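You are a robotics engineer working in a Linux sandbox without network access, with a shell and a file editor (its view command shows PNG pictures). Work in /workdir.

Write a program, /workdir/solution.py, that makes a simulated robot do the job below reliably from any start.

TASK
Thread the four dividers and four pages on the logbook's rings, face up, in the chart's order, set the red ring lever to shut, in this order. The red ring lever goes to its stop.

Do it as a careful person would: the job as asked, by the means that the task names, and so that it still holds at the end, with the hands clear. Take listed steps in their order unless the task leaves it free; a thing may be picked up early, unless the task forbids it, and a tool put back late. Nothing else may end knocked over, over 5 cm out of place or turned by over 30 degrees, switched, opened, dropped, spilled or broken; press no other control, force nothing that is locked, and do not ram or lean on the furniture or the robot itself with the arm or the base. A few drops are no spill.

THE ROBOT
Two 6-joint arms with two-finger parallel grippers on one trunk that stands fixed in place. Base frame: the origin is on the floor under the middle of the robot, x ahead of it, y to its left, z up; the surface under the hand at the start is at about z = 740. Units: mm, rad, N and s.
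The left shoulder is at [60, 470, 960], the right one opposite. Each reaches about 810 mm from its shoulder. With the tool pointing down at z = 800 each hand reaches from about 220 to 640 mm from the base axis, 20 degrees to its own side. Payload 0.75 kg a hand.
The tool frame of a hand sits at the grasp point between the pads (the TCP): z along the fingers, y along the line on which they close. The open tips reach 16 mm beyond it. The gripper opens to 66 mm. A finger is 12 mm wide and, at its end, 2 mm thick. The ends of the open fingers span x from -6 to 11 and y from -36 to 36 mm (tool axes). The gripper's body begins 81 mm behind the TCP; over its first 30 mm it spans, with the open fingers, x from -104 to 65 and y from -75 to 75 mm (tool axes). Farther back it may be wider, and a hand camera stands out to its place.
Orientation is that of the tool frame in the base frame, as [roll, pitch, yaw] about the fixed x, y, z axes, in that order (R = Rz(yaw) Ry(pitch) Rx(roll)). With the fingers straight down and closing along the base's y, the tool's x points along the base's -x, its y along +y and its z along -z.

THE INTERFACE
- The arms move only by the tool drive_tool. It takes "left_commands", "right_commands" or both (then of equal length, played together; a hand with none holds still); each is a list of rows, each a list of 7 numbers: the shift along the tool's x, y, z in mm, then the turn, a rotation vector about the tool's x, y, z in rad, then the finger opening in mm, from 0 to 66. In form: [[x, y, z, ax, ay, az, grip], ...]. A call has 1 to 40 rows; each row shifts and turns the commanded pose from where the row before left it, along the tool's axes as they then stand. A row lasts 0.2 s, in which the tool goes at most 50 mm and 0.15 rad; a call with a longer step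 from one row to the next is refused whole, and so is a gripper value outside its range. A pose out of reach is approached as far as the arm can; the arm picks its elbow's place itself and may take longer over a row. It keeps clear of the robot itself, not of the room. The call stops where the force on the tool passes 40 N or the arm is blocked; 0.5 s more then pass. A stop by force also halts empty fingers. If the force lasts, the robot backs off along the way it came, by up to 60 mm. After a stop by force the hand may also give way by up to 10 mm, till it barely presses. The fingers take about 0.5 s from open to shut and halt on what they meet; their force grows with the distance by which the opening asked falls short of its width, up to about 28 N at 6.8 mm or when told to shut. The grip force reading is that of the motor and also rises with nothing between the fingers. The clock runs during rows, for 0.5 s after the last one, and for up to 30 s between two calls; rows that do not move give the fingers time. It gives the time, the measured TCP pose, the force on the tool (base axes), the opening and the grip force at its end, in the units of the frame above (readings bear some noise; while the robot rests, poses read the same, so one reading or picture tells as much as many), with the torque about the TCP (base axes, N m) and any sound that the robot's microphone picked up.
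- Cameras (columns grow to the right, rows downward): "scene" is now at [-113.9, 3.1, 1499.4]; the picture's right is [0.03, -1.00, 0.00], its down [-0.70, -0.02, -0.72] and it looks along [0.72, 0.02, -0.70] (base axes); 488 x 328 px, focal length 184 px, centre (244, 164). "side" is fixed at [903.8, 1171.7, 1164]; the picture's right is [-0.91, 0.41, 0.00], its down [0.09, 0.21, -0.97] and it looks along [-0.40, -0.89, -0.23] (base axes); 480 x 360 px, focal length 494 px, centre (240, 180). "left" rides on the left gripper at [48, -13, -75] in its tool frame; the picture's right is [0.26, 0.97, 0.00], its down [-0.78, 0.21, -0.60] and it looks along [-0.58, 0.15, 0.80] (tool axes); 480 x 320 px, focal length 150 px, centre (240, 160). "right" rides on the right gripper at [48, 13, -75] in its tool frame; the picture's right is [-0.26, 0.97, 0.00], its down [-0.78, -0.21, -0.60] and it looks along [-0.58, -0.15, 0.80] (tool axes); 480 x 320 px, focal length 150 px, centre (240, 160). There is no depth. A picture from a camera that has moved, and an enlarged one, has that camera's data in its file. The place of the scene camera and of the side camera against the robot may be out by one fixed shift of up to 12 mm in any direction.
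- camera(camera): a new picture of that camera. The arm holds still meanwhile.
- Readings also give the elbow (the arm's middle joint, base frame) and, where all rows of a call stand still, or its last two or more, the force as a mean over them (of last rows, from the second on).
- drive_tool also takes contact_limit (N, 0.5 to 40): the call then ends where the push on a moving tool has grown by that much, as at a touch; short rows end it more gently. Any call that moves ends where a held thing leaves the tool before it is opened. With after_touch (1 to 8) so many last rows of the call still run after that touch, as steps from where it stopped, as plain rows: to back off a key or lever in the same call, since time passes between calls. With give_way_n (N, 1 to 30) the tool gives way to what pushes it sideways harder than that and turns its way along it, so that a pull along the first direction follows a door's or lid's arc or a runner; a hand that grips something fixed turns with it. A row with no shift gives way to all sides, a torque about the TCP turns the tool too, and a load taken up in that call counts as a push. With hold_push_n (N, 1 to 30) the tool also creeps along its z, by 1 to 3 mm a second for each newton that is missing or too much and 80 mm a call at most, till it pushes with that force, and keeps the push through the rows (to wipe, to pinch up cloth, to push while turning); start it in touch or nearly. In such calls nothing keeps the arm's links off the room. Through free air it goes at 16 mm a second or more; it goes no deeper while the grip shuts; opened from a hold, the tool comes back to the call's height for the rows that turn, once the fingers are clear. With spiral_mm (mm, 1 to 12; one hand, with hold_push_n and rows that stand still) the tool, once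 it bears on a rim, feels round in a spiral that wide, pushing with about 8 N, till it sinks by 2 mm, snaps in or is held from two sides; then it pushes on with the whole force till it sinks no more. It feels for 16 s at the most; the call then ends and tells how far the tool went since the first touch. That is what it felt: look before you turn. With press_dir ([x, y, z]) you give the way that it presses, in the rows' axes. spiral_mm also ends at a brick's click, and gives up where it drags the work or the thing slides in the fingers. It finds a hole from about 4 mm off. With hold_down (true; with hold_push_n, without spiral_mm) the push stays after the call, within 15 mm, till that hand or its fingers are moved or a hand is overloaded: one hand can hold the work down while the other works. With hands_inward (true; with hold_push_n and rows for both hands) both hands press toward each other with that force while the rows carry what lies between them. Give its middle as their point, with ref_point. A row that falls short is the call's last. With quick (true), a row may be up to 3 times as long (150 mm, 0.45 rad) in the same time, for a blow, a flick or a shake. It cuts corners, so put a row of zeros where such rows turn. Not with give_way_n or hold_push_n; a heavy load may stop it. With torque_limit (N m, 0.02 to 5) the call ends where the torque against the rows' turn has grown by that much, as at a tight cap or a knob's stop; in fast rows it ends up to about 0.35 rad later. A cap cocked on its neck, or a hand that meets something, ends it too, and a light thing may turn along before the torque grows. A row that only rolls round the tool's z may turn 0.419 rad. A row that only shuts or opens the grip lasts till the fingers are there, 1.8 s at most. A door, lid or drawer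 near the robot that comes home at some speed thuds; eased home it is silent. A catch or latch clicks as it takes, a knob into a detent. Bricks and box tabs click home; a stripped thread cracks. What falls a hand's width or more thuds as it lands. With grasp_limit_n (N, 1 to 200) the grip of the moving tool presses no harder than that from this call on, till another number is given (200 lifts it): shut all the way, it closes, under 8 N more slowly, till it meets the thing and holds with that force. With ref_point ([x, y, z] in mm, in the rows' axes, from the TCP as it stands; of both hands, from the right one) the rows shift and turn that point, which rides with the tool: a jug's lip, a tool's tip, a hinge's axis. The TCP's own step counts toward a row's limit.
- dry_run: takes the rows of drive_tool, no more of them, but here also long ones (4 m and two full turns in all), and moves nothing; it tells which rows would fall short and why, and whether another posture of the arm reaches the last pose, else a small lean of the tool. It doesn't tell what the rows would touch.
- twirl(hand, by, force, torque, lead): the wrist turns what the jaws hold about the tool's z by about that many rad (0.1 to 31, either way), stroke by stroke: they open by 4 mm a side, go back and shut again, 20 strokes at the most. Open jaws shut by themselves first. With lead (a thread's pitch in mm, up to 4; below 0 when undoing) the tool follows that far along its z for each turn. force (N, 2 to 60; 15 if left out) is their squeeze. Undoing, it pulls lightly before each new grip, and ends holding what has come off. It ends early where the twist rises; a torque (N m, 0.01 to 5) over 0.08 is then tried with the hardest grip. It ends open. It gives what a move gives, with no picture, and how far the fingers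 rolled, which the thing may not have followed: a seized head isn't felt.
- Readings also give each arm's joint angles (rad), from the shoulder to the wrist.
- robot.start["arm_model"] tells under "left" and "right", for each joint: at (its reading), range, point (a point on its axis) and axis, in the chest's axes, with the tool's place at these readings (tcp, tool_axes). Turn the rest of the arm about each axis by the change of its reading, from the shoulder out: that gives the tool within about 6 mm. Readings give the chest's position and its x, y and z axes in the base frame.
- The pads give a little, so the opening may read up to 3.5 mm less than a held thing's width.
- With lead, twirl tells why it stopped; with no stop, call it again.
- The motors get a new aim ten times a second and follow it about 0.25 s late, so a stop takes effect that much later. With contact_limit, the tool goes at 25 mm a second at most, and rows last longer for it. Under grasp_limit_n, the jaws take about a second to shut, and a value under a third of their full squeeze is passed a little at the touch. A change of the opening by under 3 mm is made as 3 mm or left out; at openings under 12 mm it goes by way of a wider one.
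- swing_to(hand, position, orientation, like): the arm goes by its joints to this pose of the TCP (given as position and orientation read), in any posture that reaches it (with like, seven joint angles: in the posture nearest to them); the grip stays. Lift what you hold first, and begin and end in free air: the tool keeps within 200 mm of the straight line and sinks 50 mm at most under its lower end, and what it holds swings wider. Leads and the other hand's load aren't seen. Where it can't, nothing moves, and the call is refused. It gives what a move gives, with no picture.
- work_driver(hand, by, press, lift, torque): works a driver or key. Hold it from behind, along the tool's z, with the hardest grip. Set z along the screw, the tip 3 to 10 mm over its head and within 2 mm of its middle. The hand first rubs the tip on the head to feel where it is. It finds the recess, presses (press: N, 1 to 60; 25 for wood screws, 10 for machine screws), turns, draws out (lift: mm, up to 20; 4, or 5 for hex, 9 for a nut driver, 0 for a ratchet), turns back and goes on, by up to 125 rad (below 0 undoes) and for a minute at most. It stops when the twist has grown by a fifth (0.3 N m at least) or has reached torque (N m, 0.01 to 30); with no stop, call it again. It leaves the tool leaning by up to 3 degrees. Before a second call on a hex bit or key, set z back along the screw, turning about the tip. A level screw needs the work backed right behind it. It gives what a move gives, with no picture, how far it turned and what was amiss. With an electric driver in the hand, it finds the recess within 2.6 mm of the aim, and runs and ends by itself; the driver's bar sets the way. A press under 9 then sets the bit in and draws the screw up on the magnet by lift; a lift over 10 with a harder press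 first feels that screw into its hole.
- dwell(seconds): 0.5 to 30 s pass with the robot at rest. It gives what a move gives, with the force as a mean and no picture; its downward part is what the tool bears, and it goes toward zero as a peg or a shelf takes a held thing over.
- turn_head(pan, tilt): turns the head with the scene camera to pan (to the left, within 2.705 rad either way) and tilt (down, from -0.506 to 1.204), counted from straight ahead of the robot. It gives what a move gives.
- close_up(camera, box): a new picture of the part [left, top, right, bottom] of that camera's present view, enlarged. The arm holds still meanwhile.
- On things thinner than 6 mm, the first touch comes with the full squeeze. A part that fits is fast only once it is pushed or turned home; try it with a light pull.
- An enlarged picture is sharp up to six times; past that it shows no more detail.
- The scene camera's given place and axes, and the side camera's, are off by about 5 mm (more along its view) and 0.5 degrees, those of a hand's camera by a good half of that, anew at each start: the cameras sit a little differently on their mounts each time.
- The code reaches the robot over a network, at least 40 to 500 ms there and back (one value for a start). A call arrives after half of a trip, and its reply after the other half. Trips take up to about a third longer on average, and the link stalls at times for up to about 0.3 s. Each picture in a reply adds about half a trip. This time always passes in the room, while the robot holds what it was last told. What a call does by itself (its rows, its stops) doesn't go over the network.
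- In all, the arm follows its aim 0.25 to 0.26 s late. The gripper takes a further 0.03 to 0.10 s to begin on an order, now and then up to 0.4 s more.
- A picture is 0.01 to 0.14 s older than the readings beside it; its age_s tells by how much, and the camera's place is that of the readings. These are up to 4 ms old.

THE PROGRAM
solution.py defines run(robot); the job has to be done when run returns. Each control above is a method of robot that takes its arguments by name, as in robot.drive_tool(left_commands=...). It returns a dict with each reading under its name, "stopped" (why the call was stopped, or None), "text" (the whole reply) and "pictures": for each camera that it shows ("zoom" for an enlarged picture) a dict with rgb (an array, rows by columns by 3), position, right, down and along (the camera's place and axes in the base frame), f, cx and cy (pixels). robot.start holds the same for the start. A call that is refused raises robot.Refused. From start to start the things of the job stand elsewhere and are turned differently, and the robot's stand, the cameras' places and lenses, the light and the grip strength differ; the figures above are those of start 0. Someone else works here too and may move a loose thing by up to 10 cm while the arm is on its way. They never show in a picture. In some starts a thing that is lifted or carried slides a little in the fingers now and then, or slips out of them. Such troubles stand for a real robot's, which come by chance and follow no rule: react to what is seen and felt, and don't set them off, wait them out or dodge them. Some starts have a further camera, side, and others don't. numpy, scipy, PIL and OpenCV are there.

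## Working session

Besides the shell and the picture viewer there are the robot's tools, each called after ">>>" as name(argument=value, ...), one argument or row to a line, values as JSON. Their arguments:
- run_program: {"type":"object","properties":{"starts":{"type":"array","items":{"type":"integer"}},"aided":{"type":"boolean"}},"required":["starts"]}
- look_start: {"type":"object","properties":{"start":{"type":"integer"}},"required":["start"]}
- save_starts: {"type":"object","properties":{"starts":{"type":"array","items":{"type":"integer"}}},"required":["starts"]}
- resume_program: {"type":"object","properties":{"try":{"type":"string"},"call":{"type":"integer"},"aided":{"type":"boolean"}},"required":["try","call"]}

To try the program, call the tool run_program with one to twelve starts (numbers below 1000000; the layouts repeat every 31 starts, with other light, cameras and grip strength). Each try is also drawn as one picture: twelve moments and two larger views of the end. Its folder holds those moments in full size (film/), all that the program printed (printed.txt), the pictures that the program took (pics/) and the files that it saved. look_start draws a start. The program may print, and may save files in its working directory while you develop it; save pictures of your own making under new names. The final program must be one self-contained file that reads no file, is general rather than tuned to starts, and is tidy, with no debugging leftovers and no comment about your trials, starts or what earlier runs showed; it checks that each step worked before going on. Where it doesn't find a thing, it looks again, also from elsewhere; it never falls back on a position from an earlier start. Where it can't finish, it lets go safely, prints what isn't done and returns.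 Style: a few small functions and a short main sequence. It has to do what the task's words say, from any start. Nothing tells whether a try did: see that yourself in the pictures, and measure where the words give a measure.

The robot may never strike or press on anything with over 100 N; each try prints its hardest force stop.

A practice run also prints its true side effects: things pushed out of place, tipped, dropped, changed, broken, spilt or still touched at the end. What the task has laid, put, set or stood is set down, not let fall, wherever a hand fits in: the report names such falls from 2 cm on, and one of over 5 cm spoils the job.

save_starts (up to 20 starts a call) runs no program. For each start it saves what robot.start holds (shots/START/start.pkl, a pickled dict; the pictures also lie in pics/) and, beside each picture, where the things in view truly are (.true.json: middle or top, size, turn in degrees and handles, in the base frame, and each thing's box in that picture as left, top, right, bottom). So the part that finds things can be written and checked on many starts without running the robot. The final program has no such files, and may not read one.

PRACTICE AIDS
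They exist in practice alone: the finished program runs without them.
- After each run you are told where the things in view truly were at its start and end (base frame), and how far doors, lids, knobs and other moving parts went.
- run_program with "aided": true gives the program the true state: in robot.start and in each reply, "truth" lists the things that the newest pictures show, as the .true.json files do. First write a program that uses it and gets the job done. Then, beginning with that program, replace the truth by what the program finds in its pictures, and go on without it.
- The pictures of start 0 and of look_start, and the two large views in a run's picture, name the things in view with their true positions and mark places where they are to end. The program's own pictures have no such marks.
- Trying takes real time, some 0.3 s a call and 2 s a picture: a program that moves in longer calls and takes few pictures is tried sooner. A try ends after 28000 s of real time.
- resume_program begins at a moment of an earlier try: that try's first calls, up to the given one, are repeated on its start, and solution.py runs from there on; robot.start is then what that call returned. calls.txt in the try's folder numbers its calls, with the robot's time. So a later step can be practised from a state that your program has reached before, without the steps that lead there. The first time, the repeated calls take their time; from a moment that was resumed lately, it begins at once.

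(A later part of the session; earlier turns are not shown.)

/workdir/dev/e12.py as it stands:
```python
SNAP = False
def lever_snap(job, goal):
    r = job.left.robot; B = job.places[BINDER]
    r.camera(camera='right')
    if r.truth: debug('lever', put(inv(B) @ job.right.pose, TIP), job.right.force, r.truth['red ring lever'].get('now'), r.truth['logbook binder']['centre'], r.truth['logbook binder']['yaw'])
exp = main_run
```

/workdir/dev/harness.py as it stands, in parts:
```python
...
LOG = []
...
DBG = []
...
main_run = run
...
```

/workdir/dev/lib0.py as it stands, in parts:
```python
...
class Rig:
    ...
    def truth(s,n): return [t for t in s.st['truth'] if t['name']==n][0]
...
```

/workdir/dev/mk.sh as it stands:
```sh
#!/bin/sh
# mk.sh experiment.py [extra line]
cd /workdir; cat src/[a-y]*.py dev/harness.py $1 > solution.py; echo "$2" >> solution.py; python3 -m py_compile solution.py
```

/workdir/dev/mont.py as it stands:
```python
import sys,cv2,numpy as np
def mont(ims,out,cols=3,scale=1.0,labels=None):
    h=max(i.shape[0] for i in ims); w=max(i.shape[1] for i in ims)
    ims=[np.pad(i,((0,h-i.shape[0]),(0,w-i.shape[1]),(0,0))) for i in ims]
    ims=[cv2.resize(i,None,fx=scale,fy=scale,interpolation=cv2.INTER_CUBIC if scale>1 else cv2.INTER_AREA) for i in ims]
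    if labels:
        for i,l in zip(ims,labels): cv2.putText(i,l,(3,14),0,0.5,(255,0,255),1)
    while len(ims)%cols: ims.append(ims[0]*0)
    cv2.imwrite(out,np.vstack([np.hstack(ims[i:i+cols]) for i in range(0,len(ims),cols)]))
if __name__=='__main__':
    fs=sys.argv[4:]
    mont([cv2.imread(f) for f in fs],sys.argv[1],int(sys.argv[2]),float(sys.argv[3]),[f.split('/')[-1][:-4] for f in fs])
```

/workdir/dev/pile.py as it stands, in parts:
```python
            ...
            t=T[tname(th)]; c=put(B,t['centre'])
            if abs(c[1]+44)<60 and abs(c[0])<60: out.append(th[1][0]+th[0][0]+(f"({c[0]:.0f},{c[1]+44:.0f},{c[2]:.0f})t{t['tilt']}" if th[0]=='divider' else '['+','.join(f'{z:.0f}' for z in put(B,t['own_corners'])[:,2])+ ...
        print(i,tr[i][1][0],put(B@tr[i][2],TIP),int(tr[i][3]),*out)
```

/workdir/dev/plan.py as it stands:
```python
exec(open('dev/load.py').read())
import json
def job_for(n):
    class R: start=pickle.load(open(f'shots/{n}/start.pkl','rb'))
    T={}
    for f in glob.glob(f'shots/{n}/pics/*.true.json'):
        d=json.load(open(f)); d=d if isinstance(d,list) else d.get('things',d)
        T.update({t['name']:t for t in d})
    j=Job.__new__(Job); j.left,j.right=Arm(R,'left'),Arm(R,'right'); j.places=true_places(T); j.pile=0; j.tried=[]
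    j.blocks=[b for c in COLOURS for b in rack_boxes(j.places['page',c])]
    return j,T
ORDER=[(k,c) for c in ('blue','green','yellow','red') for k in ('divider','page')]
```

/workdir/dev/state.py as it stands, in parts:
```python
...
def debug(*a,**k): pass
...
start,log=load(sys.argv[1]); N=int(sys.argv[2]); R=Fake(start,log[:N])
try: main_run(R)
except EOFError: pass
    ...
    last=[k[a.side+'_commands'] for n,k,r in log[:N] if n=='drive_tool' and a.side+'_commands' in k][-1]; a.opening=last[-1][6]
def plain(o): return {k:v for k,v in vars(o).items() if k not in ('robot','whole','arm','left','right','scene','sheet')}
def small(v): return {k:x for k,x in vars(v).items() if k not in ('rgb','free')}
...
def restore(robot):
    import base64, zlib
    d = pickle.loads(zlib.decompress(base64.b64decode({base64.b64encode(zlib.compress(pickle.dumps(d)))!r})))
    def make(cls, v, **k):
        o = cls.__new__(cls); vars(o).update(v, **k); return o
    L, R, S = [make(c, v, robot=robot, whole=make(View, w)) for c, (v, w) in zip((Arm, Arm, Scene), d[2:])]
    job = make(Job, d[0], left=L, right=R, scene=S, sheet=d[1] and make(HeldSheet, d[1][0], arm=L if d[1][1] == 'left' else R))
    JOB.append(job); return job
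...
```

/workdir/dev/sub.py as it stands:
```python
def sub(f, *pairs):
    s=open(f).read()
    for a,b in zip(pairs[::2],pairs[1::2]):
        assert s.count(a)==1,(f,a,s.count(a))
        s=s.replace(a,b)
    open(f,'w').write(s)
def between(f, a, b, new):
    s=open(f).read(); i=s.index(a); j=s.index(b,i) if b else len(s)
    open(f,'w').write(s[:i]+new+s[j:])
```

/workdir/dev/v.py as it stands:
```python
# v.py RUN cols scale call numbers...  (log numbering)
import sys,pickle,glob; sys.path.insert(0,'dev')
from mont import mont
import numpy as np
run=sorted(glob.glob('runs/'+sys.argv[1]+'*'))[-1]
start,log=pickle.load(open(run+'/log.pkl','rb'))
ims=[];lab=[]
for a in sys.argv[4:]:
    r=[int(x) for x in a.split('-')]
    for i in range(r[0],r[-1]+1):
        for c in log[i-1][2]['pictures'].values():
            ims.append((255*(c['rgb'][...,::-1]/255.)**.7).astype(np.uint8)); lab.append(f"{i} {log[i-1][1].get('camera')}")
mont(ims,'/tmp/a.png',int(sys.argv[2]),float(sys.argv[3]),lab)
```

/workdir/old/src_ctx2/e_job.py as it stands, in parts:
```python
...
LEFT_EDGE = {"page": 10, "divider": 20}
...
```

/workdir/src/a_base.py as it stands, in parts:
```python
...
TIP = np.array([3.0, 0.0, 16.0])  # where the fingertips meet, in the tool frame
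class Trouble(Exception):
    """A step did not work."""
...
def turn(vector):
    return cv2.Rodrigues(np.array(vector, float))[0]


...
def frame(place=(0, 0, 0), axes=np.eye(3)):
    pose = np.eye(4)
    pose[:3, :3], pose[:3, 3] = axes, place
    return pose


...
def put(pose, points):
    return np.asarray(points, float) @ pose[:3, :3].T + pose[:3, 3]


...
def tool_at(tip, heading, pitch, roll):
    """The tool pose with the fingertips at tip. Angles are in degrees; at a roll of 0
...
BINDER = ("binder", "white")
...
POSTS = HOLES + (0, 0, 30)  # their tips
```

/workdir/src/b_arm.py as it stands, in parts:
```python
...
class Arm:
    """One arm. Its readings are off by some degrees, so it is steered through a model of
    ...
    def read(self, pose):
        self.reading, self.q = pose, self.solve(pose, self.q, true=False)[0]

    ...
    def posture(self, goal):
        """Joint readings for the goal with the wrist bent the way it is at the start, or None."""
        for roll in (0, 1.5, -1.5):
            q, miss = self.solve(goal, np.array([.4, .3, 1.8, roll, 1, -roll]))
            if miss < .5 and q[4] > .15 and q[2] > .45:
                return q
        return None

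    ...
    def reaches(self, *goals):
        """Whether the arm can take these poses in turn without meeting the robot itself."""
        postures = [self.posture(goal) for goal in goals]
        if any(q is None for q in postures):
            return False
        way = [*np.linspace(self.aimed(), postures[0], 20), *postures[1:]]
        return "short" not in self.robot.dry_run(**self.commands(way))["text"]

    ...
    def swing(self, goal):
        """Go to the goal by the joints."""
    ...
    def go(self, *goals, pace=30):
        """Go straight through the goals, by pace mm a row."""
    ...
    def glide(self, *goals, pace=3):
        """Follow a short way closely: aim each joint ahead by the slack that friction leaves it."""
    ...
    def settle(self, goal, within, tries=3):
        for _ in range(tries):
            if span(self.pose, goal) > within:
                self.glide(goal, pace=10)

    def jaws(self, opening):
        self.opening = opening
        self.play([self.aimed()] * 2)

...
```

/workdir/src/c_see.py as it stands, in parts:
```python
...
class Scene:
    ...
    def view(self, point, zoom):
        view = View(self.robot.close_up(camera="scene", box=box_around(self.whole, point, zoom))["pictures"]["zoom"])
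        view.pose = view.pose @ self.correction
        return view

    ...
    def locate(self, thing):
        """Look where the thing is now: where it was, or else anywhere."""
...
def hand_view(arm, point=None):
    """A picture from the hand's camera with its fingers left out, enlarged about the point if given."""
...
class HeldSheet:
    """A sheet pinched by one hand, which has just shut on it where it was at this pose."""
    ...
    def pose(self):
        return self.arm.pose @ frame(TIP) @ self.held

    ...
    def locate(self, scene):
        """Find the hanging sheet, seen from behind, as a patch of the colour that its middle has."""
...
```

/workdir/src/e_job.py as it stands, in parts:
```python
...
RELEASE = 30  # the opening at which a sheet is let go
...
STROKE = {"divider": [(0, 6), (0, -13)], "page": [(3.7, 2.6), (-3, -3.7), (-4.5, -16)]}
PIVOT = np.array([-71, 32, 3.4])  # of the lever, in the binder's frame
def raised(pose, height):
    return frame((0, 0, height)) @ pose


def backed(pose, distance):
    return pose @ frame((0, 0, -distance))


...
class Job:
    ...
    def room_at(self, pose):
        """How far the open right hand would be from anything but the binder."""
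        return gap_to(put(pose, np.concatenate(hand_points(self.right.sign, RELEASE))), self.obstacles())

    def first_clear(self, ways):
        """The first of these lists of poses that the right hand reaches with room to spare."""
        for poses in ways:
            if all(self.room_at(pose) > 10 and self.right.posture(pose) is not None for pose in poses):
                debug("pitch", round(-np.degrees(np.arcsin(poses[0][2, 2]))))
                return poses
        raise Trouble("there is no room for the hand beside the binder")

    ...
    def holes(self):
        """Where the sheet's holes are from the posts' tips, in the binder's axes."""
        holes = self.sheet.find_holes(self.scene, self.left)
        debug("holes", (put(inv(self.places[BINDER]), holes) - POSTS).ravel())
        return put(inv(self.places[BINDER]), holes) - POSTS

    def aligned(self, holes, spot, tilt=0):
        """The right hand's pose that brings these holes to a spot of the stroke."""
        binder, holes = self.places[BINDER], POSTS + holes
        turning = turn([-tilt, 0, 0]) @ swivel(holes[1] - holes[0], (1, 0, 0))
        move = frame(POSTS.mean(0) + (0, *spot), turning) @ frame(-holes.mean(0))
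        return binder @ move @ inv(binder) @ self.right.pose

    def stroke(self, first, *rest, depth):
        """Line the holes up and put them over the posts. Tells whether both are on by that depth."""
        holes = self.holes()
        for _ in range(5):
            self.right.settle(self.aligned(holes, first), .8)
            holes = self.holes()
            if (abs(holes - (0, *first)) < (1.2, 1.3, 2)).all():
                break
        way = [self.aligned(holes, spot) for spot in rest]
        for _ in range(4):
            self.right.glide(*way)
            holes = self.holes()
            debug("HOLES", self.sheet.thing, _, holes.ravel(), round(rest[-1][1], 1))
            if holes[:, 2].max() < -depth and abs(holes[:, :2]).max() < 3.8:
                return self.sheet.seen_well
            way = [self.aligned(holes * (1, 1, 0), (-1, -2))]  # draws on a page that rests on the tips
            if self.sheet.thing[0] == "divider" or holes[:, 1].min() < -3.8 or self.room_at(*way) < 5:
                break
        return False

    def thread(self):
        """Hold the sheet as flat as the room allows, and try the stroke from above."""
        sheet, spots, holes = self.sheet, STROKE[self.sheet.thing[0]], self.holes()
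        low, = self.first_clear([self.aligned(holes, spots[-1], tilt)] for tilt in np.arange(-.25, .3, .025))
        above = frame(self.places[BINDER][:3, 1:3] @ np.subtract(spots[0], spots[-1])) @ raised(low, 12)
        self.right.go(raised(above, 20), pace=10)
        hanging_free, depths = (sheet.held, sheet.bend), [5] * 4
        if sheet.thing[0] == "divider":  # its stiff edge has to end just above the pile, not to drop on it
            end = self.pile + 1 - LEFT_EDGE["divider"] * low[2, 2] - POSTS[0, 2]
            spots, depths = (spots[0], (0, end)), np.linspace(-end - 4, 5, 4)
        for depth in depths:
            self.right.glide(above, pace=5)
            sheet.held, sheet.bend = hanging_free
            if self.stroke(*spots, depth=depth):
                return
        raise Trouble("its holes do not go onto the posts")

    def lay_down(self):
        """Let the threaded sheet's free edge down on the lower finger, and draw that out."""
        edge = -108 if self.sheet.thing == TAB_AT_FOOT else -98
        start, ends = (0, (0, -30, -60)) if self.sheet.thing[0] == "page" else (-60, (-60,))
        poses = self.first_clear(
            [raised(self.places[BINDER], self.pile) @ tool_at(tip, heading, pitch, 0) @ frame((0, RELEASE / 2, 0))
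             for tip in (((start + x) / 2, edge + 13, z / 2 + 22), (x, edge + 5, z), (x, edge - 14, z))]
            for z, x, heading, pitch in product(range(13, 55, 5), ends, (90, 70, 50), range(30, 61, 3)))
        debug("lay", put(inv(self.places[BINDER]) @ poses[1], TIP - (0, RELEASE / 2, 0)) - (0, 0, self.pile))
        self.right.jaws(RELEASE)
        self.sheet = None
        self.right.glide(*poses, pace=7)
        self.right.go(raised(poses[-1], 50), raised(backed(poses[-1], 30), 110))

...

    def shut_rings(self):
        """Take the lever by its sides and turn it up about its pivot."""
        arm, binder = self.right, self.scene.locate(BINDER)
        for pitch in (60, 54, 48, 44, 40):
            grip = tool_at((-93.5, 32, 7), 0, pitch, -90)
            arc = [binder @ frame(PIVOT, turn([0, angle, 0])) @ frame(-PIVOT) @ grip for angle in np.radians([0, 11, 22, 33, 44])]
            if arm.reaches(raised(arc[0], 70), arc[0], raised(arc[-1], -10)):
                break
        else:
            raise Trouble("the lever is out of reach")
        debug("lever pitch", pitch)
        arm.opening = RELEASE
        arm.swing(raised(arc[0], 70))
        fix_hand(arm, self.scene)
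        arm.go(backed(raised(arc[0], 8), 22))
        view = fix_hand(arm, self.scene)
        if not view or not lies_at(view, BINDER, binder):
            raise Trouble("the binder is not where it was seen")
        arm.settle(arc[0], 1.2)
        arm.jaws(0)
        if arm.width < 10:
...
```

>>> resume_program(
  try="034_start47",
  call=581,
  aided=true,
)

```text
start 47: the program ran to its end; ended at 933 s after 15 calls; force stops 0; side effects: none; picture: runs/035_start47/film.png
truly, at the start (base frame, mm): blue divider middle [553.0, 269.0, 786.0], turned -97.0 degrees; shut down page middle [380.0, -254.0, 762.0], its own corners [[294.0, -204.0, 761.0], [294.0, -312.0, 762.0], [465.0, -312.0, 762.0], [465.0, -204.0, 762.0]], 100% lying open; green divider middle [547.0, -413.0, 786.0], turned -90.0 degrees; cameras page middle [380.0, 436.0, 762.0], its own corners [[295.0, 486.0, 761.0], [295.0, 378.0, 761.0], [466.0, 378.0, 762.0], [466.0, 486.0, 762.0]], 100% lying open; yellow divider middle [545.0, 444.0, 786.0], turned -85.0 degrees; batteries page middle [380.0, -388.0, 762.0], its own corners [[294.0, -338.0, 761.0], [294.0, -446.0, 761.0], [465.0, -446.0, 762.0], [465.0, -338.0, 762.0]], 100% lying open; red divider middle [568.0, -250.0, 786.0], turned -90.0 degrees; start up page middle [380.0, 302.0, 762.0], its own corners [[295.0, 352.0, 761.0], [295.0, 244.0, 761.0], [466.0, 244.0, 762.0], [466.0, 352.0, 762.0]], 100% lying open; logbook binder middle [516.0, -63.0, 756.0], turned -89.0 degrees; red ring lever middle [429.0, 0.0, 751.0], turned to 45.0 degrees (shut 0.0, open 45.0); logbook ring bow middle [515.0, 14.0, 774.0], turned to 45.0 degrees (shut 0.0, open 45.0); logbook front cover middle [514.0, 142.0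, 741.0], turned to -0.0 degrees (shut 90.0, open 0.0); logbook spine middle [515.0, 40.0, 741.0], turned to -0.0 degrees (shut 90.0, open 0.0)
truly, at the end (base frame, mm): blue divider middle [513.0, -72.0, 744.0], turned -92.0 degrees; shut down page middle [514.0, -68.0, 745.0], its own corners [[430.0, -16.0, 745.0], [426.0, -123.0, 745.0], [597.0, -129.0, 745.0], [601.0, -21.0, 745.0]], 100% lying open; green divider middle [514.0, -72.0, 746.0], turned -92.0 degrees; cameras page middle [513.0, -68.0, 747.0], its own corners [[429.0, -16.0, 747.0], [426.0, -124.0, 747.0], [597.0, -128.0, 747.0], [600.0, -20.0, 747.0]], 100% lying open; yellow divider middle [514.0, -72.0, 748.0], turned -91.0 degrees; batteries page middle [514.0, -68.0, 749.0], its own corners [[429.0, -16.0, 749.0], [426.0, -124.0, 749.0], [597.0, -129.0, 749.0], [600.0, -21.0, 749.0]], 100% lying open; red divider middle [513.0, -74.0, 750.0], turned -90.0 degrees; start up page middle [516.0, -65.0, 759.0], its own corners [[428.0, -20.0, 753.0], [436.0, -128.0, 750.0], [606.0, -115.0, 752.0], [597.0, -10.0, 776.0]], 100% lying open; logbook binder middle [516.0, -60.0, 756.0], turned -89.0 degrees; red ring lever middle [428.0, 2.0, 751.0], turned to 45.0 degrees (shut 0.0, open 45.0); logbook ring bow middle [515.0, 17.0, 774.0], turned to 45.0 degrees (shut 0.0, open 45.0); logbook spine middle [514.0, 42.0, 741.0], turned to -0.0 degrees (shut 90.0, open 0.0); logbook front cover middle [513.0, 145.0, 741.0], turned to -0.0 degrees (shut 90.0, open 0.0); filing chart middle [769.0, -56.0, 873.0], turned -91.0 degrees
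truly, parts that move: red ring lever turns from 0 (shut) to 45 (open) degrees: 45 at the start, 45 to 45 on the way, 45 at the end; logbook ring bow turns from 0 (shut) to 45 (open) degrees: 45 at the start, 45 to 45 on the way, 45 at the end; logbook front cover turns from 90 (shut) to 0 (open) degrees: -0 at the start, -0 to -0 on the way, -0 at the end; logbook spine turns from 90 (shut) to 0 (open) degrees: -0 at the start, -0 to -0 on the way, -0 at the end; hole punch lever turns from 0 (shut) to 16 (open) degrees: -0 at the start, -0 to -0 on the way, -0 at the end
2 [  1.  -62.3  63.8] [[-84, -2, 7], [-80, -101, 50], [79, -71, 100], [86, 3, 23]]
5 [  2.1 -61.9  64.5] [[-85, 0, 7], [-80, -103, 40], [86, -90, 63], [85, 9, 21]]
8 [  0.5 -72.1  44.1] [[-85, 4, 7], [-81, -103, 26], [87, -94, 40], [84, 12, 23]]
11 [  1.5 -81.5  29.6] [[-86, 5, 10], [-80, -103, 7], [90, -93, 9], [83, 12, 33]]
15 [  -4.  -114.2  144.6] [[-86, 5, 10], [-80, -103, 7], [90, -93, 9], [83, 12, 33]]
```

```bash
cd /workdir && python3 dev/v.py 035_start47 3 1.1 1 4 7 2 5 8
```

```text
(no output)
```

View /tmp/a.png

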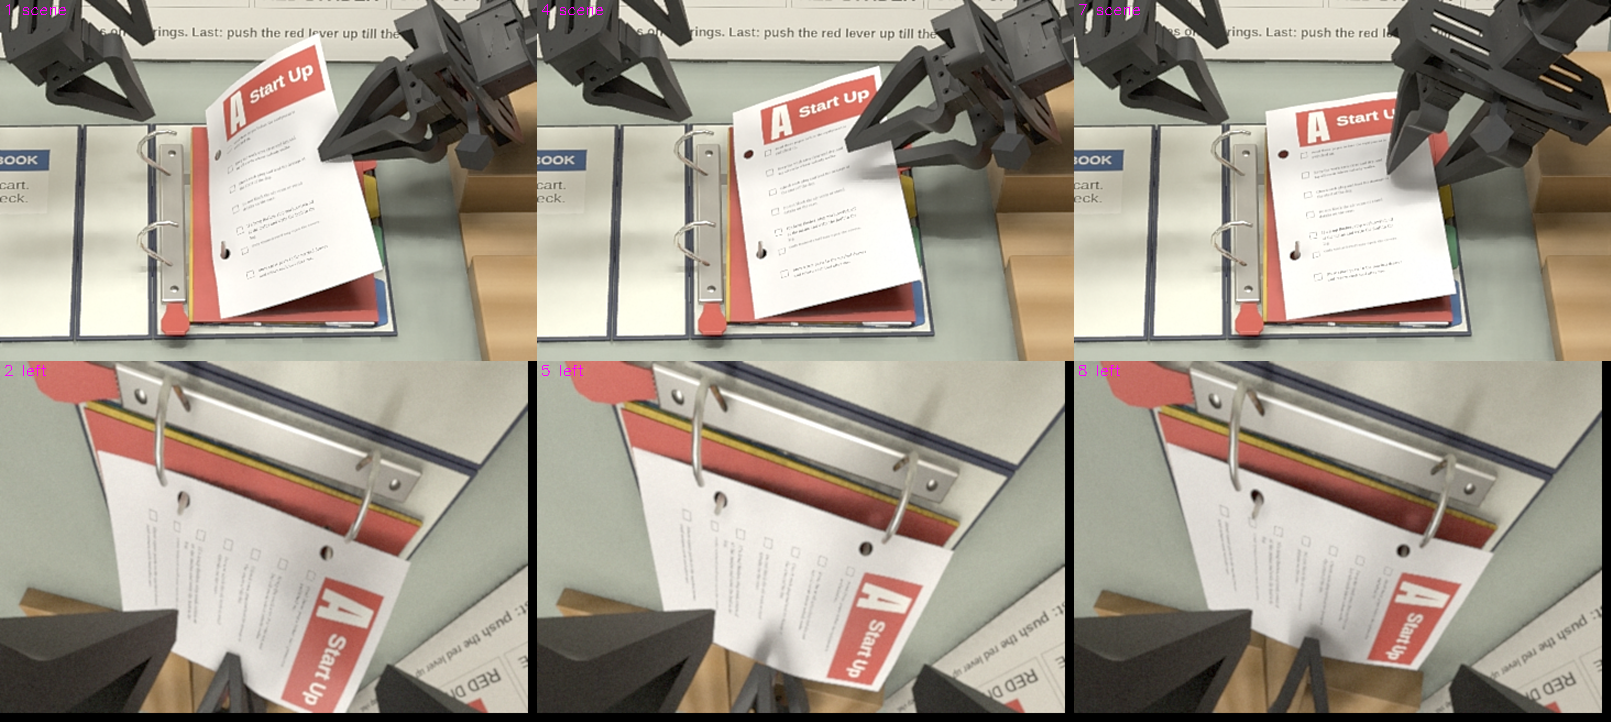

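```bash
cd /workdir && cat > dev/e15.py <<'E'
def look(job, name='start up page'):
    B=job.places[BINDER]; job.scene.view(put(B,(10,-30,30)),6); hand_view(job.left, put(B,(0,15,25)))
    t=job.left.robot.truth[name]; print(len(LOG), put(inv(B)@job.right.pose,TIP), put(inv(B),t['own_corners']).round().astype(int).tolist())
def exp(robot):
    job=restore(robot); job.sheet=job.sheet or SHEET(job)
    for _ in range(3):
        h=job.holes(); B=job.places[BINDER]; print(h.ravel(), put(inv(B)@job.right.pose,TIP), np.degrees(job.right.pose[2,0]), job.room_at(job.right.pose))
        if _<2: job.right.glide(job.aligned(h,(-1,-15)))
    job.lay_down(); look(job)
E
python3 - <<'E'
exec(open('dev/sub.py').read())
sub('dev/state.py',"try: main_run(R)","LAST=[]\n_h=HeldSheet.__init__\ndef hi(s,*a): _h(s,*a); LAST.append(s)\nHeldSheet.__init__=hi\ntry: main_run(R)",
"def plain(o)","if not job.sheet and LAST and LAST[-1].arm.opening==0: job.sheet=LAST[-1]\ndef plain(o)")
E
python3 dev/state.py 034_start47 581; sh dev/mk.sh "dev/st_034_start47_581.py dev/e15.py"
```

```text
(no output)
```

>>> resume_program(
  try="034_start47",
  call=581,
  aided=true,
)

```text
start 47: the program ran to its end; ended at 936 s after 13 calls; force stops 0; side effects: none; picture: runs/036_start47/film.png
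truly, at the start (base frame, mm): blue divider middle [553.0, 269.0, 786.0], turned -97.0 degrees; shut down page middle [380.0, -254.0, 762.0], its own corners [[294.0, -204.0, 761.0], [294.0, -312.0, 762.0], [465.0, -312.0, 762.0], [465.0, -204.0, 762.0]], 100% lying open; green divider middle [547.0, -413.0, 786.0], turned -90.0 degrees; cameras page middle [380.0, 436.0, 762.0], its own corners [[295.0, 486.0, 761.0], [295.0, 378.0, 761.0], [466.0, 378.0, 762.0], [466.0, 486.0, 762.0]], 100% lying open; yellow divider middle [545.0, 444.0, 786.0], turned -85.0 degrees; batteries page middle [380.0, -388.0, 762.0], its own corners [[294.0, -338.0, 761.0], [294.0, -446.0, 761.0], [465.0, -446.0, 762.0], [465.0, -338.0, 762.0]], 100% lying open; red divider middle [568.0, -250.0, 786.0], turned -90.0 degrees; start up page middle [380.0, 302.0, 762.0], its own corners [[295.0, 352.0, 761.0], [295.0, 244.0, 761.0], [466.0, 244.0, 762.0], [466.0, 352.0, 762.0]], 100% lying open; logbook binder middle [516.0, -63.0, 756.0], turned -89.0 degrees; red ring lever middle [429.0, 0.0, 751.0], turned to 45.0 degrees (shut 0.0, open 45.0); logbook ring bow middle [515.0, 14.0, 774.0], turned to 45.0 degrees (shut 0.0, open 45.0); logbook front cover middle [514.0, 142.0, 741.0], turned to -0.0 degrees (shut 90.0, open 0.0); logbook spine middle [515.0, 40.0, 741.0], turned to -0.0 degrees (shut 90.0, open 0.0)
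truly, at the end (base frame, mm): blue divider middle [513.0, -72.0, 744.0], turned -92.0 degrees; green divider middle [514.0, -72.0, 746.0], turned -92.0 degrees; yellow divider middle [514.0, -72.0, 748.0], turned -91.0 degrees; red divider middle [513.0, -74.0, 750.0], turned -90.0 degrees; start up page middle [514.0, -68.0, 751.0], its own corners [[429.0, -17.0, 751.0], [428.0, -125.0, 750.0], [599.0, -126.0, 750.0], [600.0, -18.0, 751.0]], 100% lying open; logbook binder middle [516.0, -60.0, 756.0], turned -89.0 degrees; red ring lever middle [428.0, 2.0, 751.0], turned to 45.0 degrees (shut 0.0, open 45.0); logbook ring bow middle [515.0, 17.0, 774.0], turned to 45.0 degrees (shut 0.0, open 45.0); logbook spine middle [514.0, 42.0, 741.0], turned to -0.0 degrees (shut 90.0, open 0.0); logbook front cover middle [513.0, 145.0, 741.0], turned to -0.0 degrees (shut 90.0, open 0.0); filing chart middle [769.0, -56.0, 873.0], turned -91.0 degrees
truly, parts that move: red ring lever turns from 0 (shut) to 45 (open) degrees: 45 at the start, 45 to 45 on the way, 45 at the end; logbook ring bow turns from 0 (shut) to 45 (open) degrees: 45 at the start, 45 to 45 on the way, 45 at the end; logbook front cover turns from 90 (shut) to 0 (open) degrees: -0 at the start, -0 to -0 on the way, -0 at the end; logbook spine turns from 90 (shut) to 0 (open) degrees: -0 at the start, -0 to -0 on the way, -0 at the end
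[ -0.7  -1.3 -12.7  -1.4  -0.6  -5.5] [  1.  -62.3  63.8] -12.124271745901614 7.596621013035929
[ -0.1  -1.3 -13.3  -1.1  -1.6  -6.8] [  6.2 -62.3  58.8] -7.422096363176481 2.232235233763163
[ 1.4  0.3 -8.9 -0.1  0.4 -5.4] [ 11.7 -59.7  59.7] -2.715298697544353 2.0813493341031517
13 [  -3.7 -114.4  144.4] [[-85, 8, 8], [-88, -100, 7], [83, -104, 7], [86, 4, 8]]
```

```bash
cd /workdir && python3 - <<'E'
exec(open('dev/sub.py').read())
sub('src/e_job.py','''    def stroke(self, first''','''    def are_on(self, holes, depth):
        return self.sheet.seen_well and holes[:, 2].max() < -depth and abs(holes[:, :2]).max() < 3.8

    def stroke(self, first''',
'''            if holes[:, 2].max() < -depth and abs(holes[:, :2]).max() < 3.8:
                return self.sheet.seen_well
''','''            if self.are_on(holes, depth):
                return True
''',
'''    def thread(self):''','''    def stays_on(self):
        """Loosen the pinch, so that the page springs back, and pinch it again if it has come off."""
        self.right.jaws(12)
        holes = self.holes()  # debug
        debug("LOOSE", holes.ravel(), self.sheet.seen_well)
        if self.are_on(holes, 5):
            return True
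        self.right.jaws(0)
        return False

    def thread(self):''',
'if self.stroke(*spots, depth=depth):','if self.stroke(*spots, depth=depth) and (sheet.thing[0] == "divider" or self.stays_on()):',
'[5] * 4','[4.5] * 4')
E
cat > dev/e15.py <<'E'
def exp(robot):
    job=restore(robot)
    ok=job.stays_on(); print(ok, robot.truth['start up page']['own_corners'])
    if not ok: job.thread()
    job.lay_down(); job.scene.view(put(job.places[BINDER],(10,-30,30)),6)
    print(*[d for d in DBG if 'binder' not in d],sep='\n')
E
sh dev/mk.sh "dev/st_034_start47_581.py dev/e15.py"
```

```text
(no output)
```

>>> resume_program(
  try="034_start47",
  call=581,
  aided=true,
)

```text
start 47: the program ran to its end; ended at 1010 s after 68 calls; force stops 0; side effects: log page is still touched; picture: runs/037_start47/film.png
truly, at the start (base frame, mm): blue divider middle [553.0, 269.0, 786.0], turned -97.0 degrees; shut down page middle [380.0, -254.0, 762.0], its own corners [[294.0, -204.0, 761.0], [294.0, -312.0, 762.0], [465.0, -312.0, 762.0], [465.0, -204.0, 762.0]], 100% lying open; green divider middle [547.0, -413.0, 786.0], turned -90.0 degrees; cameras page middle [380.0, 436.0, 762.0], its own corners [[295.0, 486.0, 761.0], [295.0, 378.0, 761.0], [466.0, 378.0, 762.0], [466.0, 486.0, 762.0]], 100% lying open; yellow divider middle [545.0, 444.0, 786.0], turned -85.0 degrees; batteries page middle [380.0, -388.0, 762.0], its own corners [[294.0, -338.0, 761.0], [294.0, -446.0, 761.0], [465.0, -446.0, 762.0], [465.0, -338.0, 762.0]], 100% lying open; red divider middle [568.0, -250.0, 786.0], turned -90.0 degrees; start up page middle [380.0, 302.0, 762.0], its own corners [[295.0, 352.0, 761.0], [295.0, 244.0, 761.0], [466.0, 244.0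, 762.0], [466.0, 352.0, 762.0]], 100% lying open; logbook binder middle [516.0, -63.0, 756.0], turned -89.0 degrees; red ring lever middle [429.0, 0.0, 751.0], turned to 45.0 degrees (shut 0.0, open 45.0); logbook ring bow middle [515.0, 14.0, 774.0], turned to 45.0 degrees (shut 0.0, open 45.0); logbook front cover middle [514.0, 142.0, 741.0], turned to -0.0 degrees (shut 90.0, open 0.0); logbook spine middle [515.0, 40.0, 741.0], turned to -0.0 degrees (shut 90.0, open 0.0)
truly, at the end (base frame, mm): blue divider middle [513.0, -72.0, 744.0], turned -92.0 degrees; green divider middle [514.0, -72.0, 746.0], turned -92.0 degrees; yellow divider middle [514.0, -72.0, 748.0], turned -91.0 degrees; batteries page middle [514.0, -68.0, 749.0], its own corners [[429.0, -16.0, 749.0], [426.0, -124.0, 749.0], [597.0, -129.0, 749.0], [600.0, -21.0, 749.0]], 100% lying open; red divider middle [513.0, -74.0, 749.0], turned -90.0 degrees; start up page middle [518.0, -46.0, 794.0], its own corners [[443.0, -46.0, 750.0], [434.0, -41.0, 855.0], [575.0, -120.0, 810.0], [605.0, -36.0, 749.0]], 58% lying open; logbook binder middle [516.0, -60.0, 756.0], turned -89.0 degrees; red ring lever middle [428.0, 2.0, 751.0], turned to 45.0 degrees (shut 0.0, open 45.0); logbook ring bow middle [515.0, 17.0, 774.0], turned to 45.0 degrees (shut 0.0, open 45.0); logbook spine middle [514.0, 42.0, 741.0], turned to -0.0 degrees (shut 90.0, open 0.0); logbook front cover middle [513.0, 145.0, 741.0], turned to -0.0 degrees (shut 90.0, open 0.0); filing chart middle [769.0, -56.0, 873.0], turned -91.0 degrees
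truly, parts that move: red ring lever turns from 0 (shut) to 45 (open) degrees: 45 at the start, 45 to 45 on the way, 45 at the end; logbook ring bow turns from 0 (shut) to 45 (open) degrees: 45 at the start, 45 to 45 on the way, 45 at the end; logbook front cover turns from 90 (shut) to 0 (open) degrees: -0 at the start, -0 to -0 on the way, -0 at the end; logbook spine turns from 90 (shut) to 0 (open) degrees: -0 at the start, -0 to -0 on the way, -0 at the end
False [[430.0, -23.0, 750.0], [432.0, -120.0, 796.0], [598.0, -108.0, 820.0], [600.0, -18.0, 761.0]]
68 TROUBLE it is not to be seen in the fingers thread
```

```bash
cd /workdir && grep -v binder runs/037_start47/dbg.txt | cut -c1-120 | awk '!/rims/ || NR<8'; python3 dev/v.py 037_start47 4 0.8 $(grep " holes" runs/037_start47/dbg.txt | awk '{printf "%d ", $1-1}') 67
```

```text
3 sheet [  1.1  -6.6 -14.3   8.1  11.4  -5.6  -1.5   9.6   5.9  -0.2  -6.5   1.8] 0.81
3 rims [ 0.2 -0.6  0.8  0.1 -0.2  0.8] [[16, 14], [10, 12]]
3 holes [ -0.3   0.2 -12.   -1.    4.3  -3.7]
3 LOOSE [ -0.3   0.2 -12.   -1.    4.3  -3.7] True
6 sheet [-1.1  1.8  2.5 -2.7 -1.8  0.4 -0.5 -1.4  0.6 -1.8 -1.   3.4] 0.79
6 rims [ 0.1 -0.7  0.8 -0.8 -0.   0.2] [[16, 15], [9, 11]]
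6 holes [ -0.5   0.8 -11.5  -1.7   4.   -4.1]
6 pitch 36
10 sheet [-0.7  0.8  0.9 -7.6 -4.2  1.1  9.1  2.6 -3.4 -1.4  4.4 -0.1] 0.87
10 holes [  4.7 -13.6  -2.8   3.2  -6.9   8.4]
15 sheet [-0.5  0.7  1.1 -7.5 -0.2 -0.4  0.8  0.7 -2.7  0.1  0.1 -2.8] 0.84
15 holes [-0.2 -4.7 -4.2 -0.4 -4.9 -3.7]
20 sheet [-0.1  1.   1.5 -6.2 -0.1 -0.2  0.   0.1 -1.7  0.4 -0.2 -3.5] 0.82
20 holes [ 2.2 -3.6  0.8  1.8 -3.4  1.5]
24 sheet [-0.3  0.9  1.  -4.6 -0.3  0.1 -0.3 -0.1 -1.5  0.3 -0.3 -1.4] 0.74
24 holes [ 0.9  0.9  2.9 -0.8 -2.1  0.3]
29 sheet [-0.5  0.2  0.4 -2.3 -0.3  0.4 -0.  -1.8 -1.5 -0.6 -0.2  1.5] 0.68
29 holes [ 0.1  0.9  4.6 -2.4  1.2  5.5]
33 sheet [ 0.1 -0.   0.4 -2.3 -0.2 -0.3  0.2  0.5 -0.3  0.1  0.5 -1.5] 0.67
33 holes [ 0.3 -1.1 -3.2 -0.5 -0.5 -2.1]
36 sheet [-0.1  1.1  1.5  4.2 -0.5  0.3  1.  -0.2 -0.6 -0.6  1.3 -3.5] 0.61
36 holes [ -0.   -0.9 -11.1  -0.6  -0.9 -12.9]
36 HOLES ('page', 'red') 0 [ -0.   -0.9 -11.1  -0.6  -0.9 -12.9] -16
39 sheet [  0.3 -10.2  -3.7  -1.8  -0.7   1.5  -3.4  -1.    9.3   1.5  -1.3   7.1] 0.85
39 holes [ -0.4  -5.1 -13.1   0.1  -4.8 -13. ]
39 LOOSE [ -0.4  -5.1 -13.1   0.1  -4.8 -13. ] True
43 sheet [-2.1 -2.8  3.2 -7.7 -3.6  0.6  7.4  8.7 -3.2 -1.6  3.9 -2.1] 0.85
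43 holes [  4.9 -18.9  -1.8   0.6  -3.6  16. ]
48 sheet [ 0.2  0.9  1.  -9.6 -0.   1.2 -4.6  5.4 -0.8  0.4 -1.7 -0.8] 0.75
48 holes [-1.4 -6.1 -3.7 -3.4  3.3  1.6]
52 sheet [-0.2 -0.5  0.2 -4.  -0.5  1.8 -4.3  4.7 -0.6 -1.9 -2.1 -3.7] 0.7
52 holes [ 1.7 -4.2  0.4 -0.5  4.7  3.6]
57 sheet [ 0.7  1.3  1.6 -7.2  1.   1.8 -4.5  3.   1.1  1.1 -1.1 -1.8] 0.61
57 holes [-0.1 -3.1  0.9 -2.4  3.7  2.1]
62 sheet [ 0.1 -0.6  0.5 -3.4  1.   0.7  0.4  1.8  0.7 -0.6 -0.5 -2.1] 0.51
62 holes [-3.3 -1.7  0.4 -3.7  2.3  1.4]
65 sheet [ 1.   2.2  0.5 -5.3  0.6  0.8 -2.5  2.  -3.2  1.6 -2.3  9.1] 0.57
65 holes [ 1.4 -1.8  1.2  0.1  3.9  3. ]
68 sheet [ 2.5  2.3 -2.8 -3.9 -1.6 -1.2 -3.   7.3 -1.  -0.8 -5.6 -5.7] 0.26
```

View /tmp/a.png

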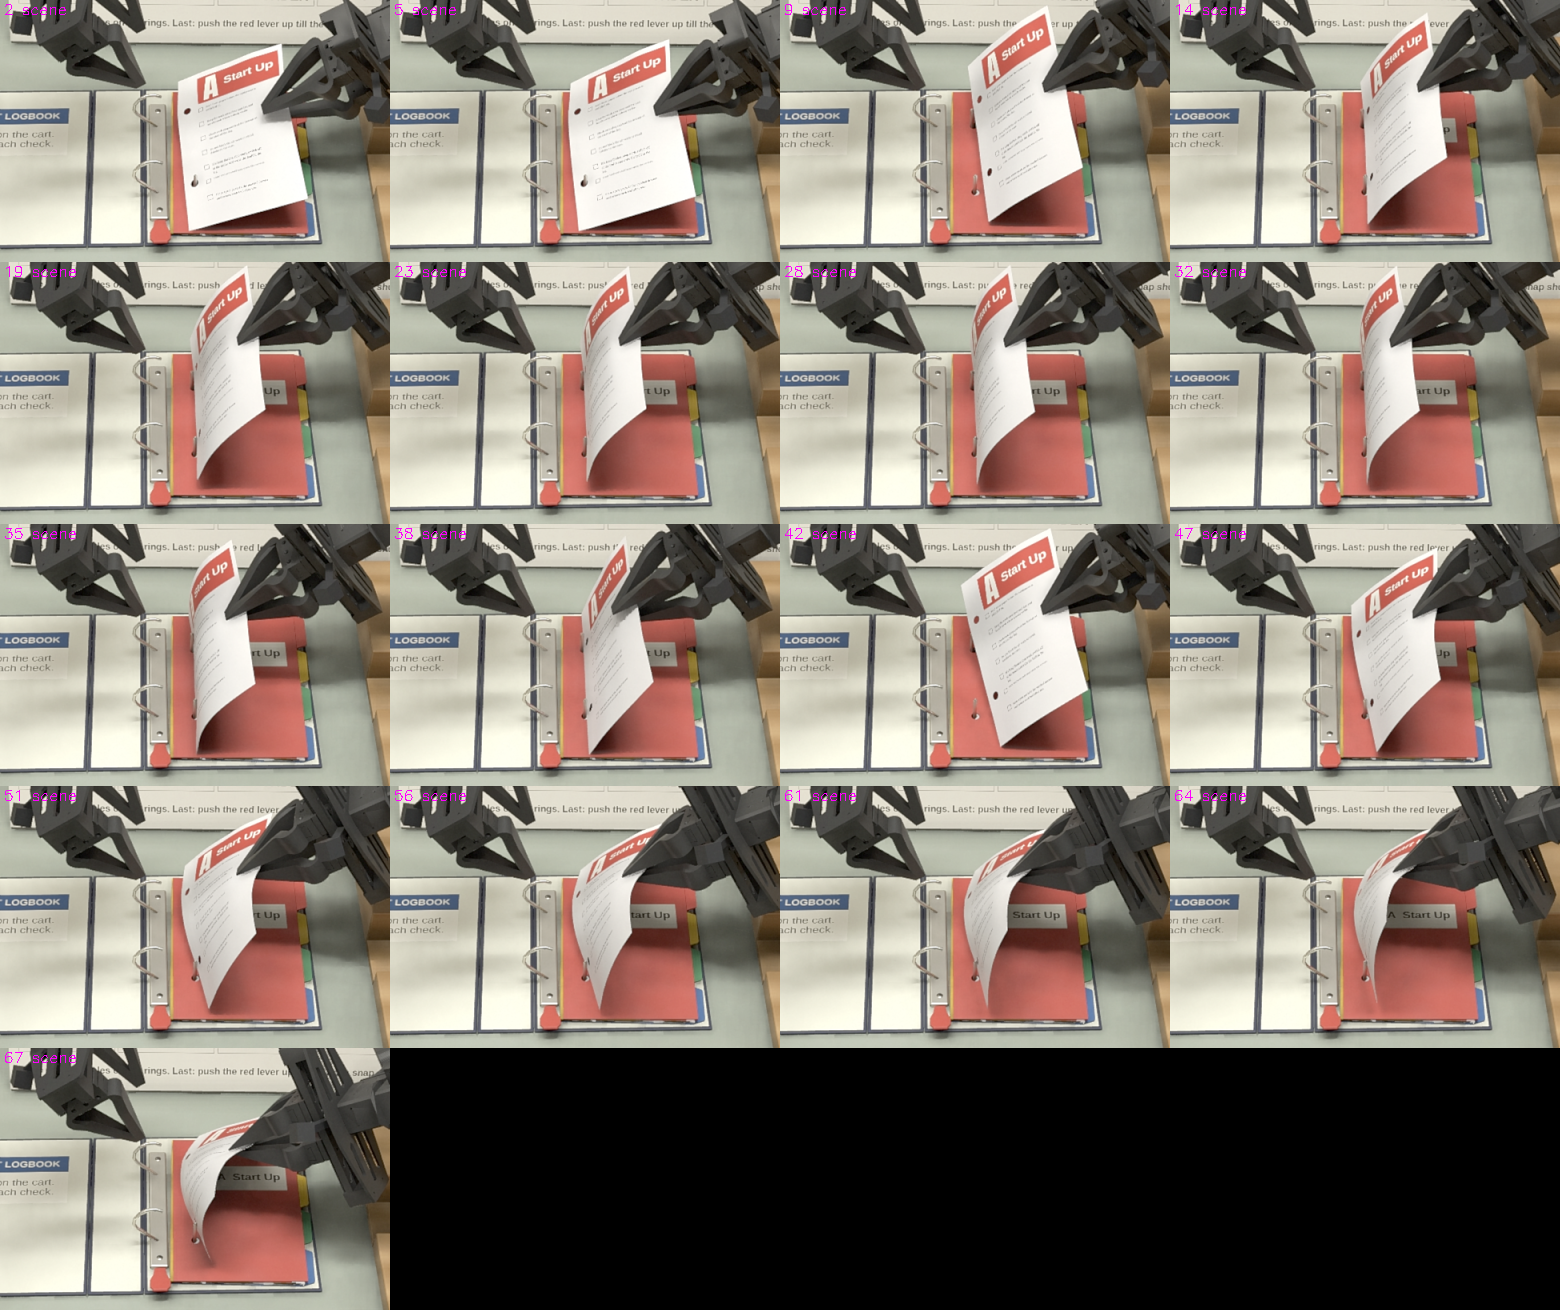

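```bash
cd /workdir && python3 - <<'E'
exec(open('dev/sub.py').read())
sub('src/e_job.py','''        for _ in range(5):
            self.right.settle(self.aligned(holes, first), .8)
''','''        for _ in range(5):
            if (holes[:, 1:] < (-4, 2)).all(1).any():  # its edge is caught behind a post
                return False
            self.right.settle(self.aligned(holes, first), .8)
''')
between('src/e_job.py','    def thread(self):','    def lay_down(','''    def thread(self):
        """Hold the sheet as flat as the room allows, and try the stroke from above."""
        sheet, kind, start = self.sheet, self.sheet.thing[0], self.right.pose
        first, *_, last = spots = STROKE[kind]
        for shortfall in (4, 5, 6, 8):
            holes, hanging_free = self.holes(), (sheet.held, sheet.bend)
            low, = self.first_clear([self.aligned(holes, last, tilt)] for tilt in np.arange(-.25, .3, .025))
            above = frame(self.places[BINDER][:3, 1:3] @ np.subtract(first, last)) @ raised(low, 12)
            self.right.go(raised(above, 20), pace=10)
            self.right.glide(above, pace=5)
            if kind == "divider":  # its stiff edge has to end just above the pile, so as not to drop on it
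                depth = POSTS[0, 2] - self.pile - 1 + LEFT_EDGE[kind] * low[2, 2]
                if self.stroke(first, (0, -depth), depth=depth - shortfall):
                    return
            elif self.stroke(*spots, depth=4.5) and self.stays_on():
                return
            self.right.glide(above, pace=5)
            self.right.go(start, pace=10)
            sheet.held, sheet.bend = hanging_free
        raise Trouble("its holes do not go onto the posts")

''')
between('src/e_job.py','    def shut_rings(self):','        arm.opening = RELEASE\n        arm.swing(raised(arc','''    def lever_arc(self, binder):
        """An arm that can turn the lever up about its pivot, and its poses on the way.
        A binder that lies too far off for that is drawn a little nearer meanwhile."""
        for pull, pitch, arm in product((0, 40), range(60, 35, -4), (self.right, self.left)):
            grip = frame(-PIVOT) @ tool_at((-93.5, 32, 7), 0, pitch, -90)
            arc = [binder @ frame(PIVOT - (pull * share, 0, 0), turn([0, np.radians(44) * share, 0])) @ grip
                   for share in np.linspace(0, 1, 5)]
            if arm.reaches(raised(arc[0], 70), arc[0], raised(arc[-1], -10), backed(arc[-1], 25)):
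                debug("lever pitch", pitch, arm.side, pull)
                return arm, arc
        raise Trouble("the lever is out of reach")

    def shut_rings(self):
        """Take the lever by its sides and turn it up."""
        binder = self.scene.locate(BINDER)
        arm, arc = self.lever_arc(binder)
''')
E
python3 - <<'E'
exec(open('/workdir/dev/plan.py').read())
def debug(*a,**k): print(*a[1:],end=' | ')
Arm.reaches=lambda s,*g: all(s.posture(x) is not None for x in g)
for n in range(31):
    j,T=job_for(n); print(n,end=': '); j.lever_arc(j.places[BINDER])
E
grep -n "check ('page', 'red')" runs/034_start57/dbg.txt | tail -2
```

```text
0: 60 right 0 | 1: 56 right 0 | 2: 56 right 0 | 3: 44 right 0 | 4: 60 right 0 | 5: 60 left 0 | 6: 60 right 0 | 7: 56 right 0 | 8: 56 right 0 | 9: 60 right 0 | 10: 60 right 0 | 11: 56 right 0 | 12: 44 right 0 | 13: 60 right 0 | 14: 56 right 0 | 15: 60 right 0 | 16: 44 right 0 | 17: 60 right 0 | 18: 52 right 0 | 19: 48 left 0 | 20: 60 right 0 | 21: 60 right 0 | 22: 48 right 0 | 23: 56 right 0 | 24: 60 right 0 | 25: 60 right 0 | 26: 44 left 0 | 27: 60 right 0 | 28: 60 right 0 | 29: 60 right 0 | 30: 60 right 0 | 334:515 check ('page', 'red') 0.86 [ 0.  0. -0.]
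368:570 check ('page', 'red') 1.0 [-0.2 -1.  -1.3]
```

```bash
cd /workdir && sh dev/mk.sh dev/e12.py && python3 -c "
print([l+31*k for l,k in zip((26,19,5,16,0,13,15,22),(40,333,1001,5003,77,12000,20011,30000))])"
```

```text
[1266, 10342, 31036, 155109, 2387, 372013, 620356, 930022]
```

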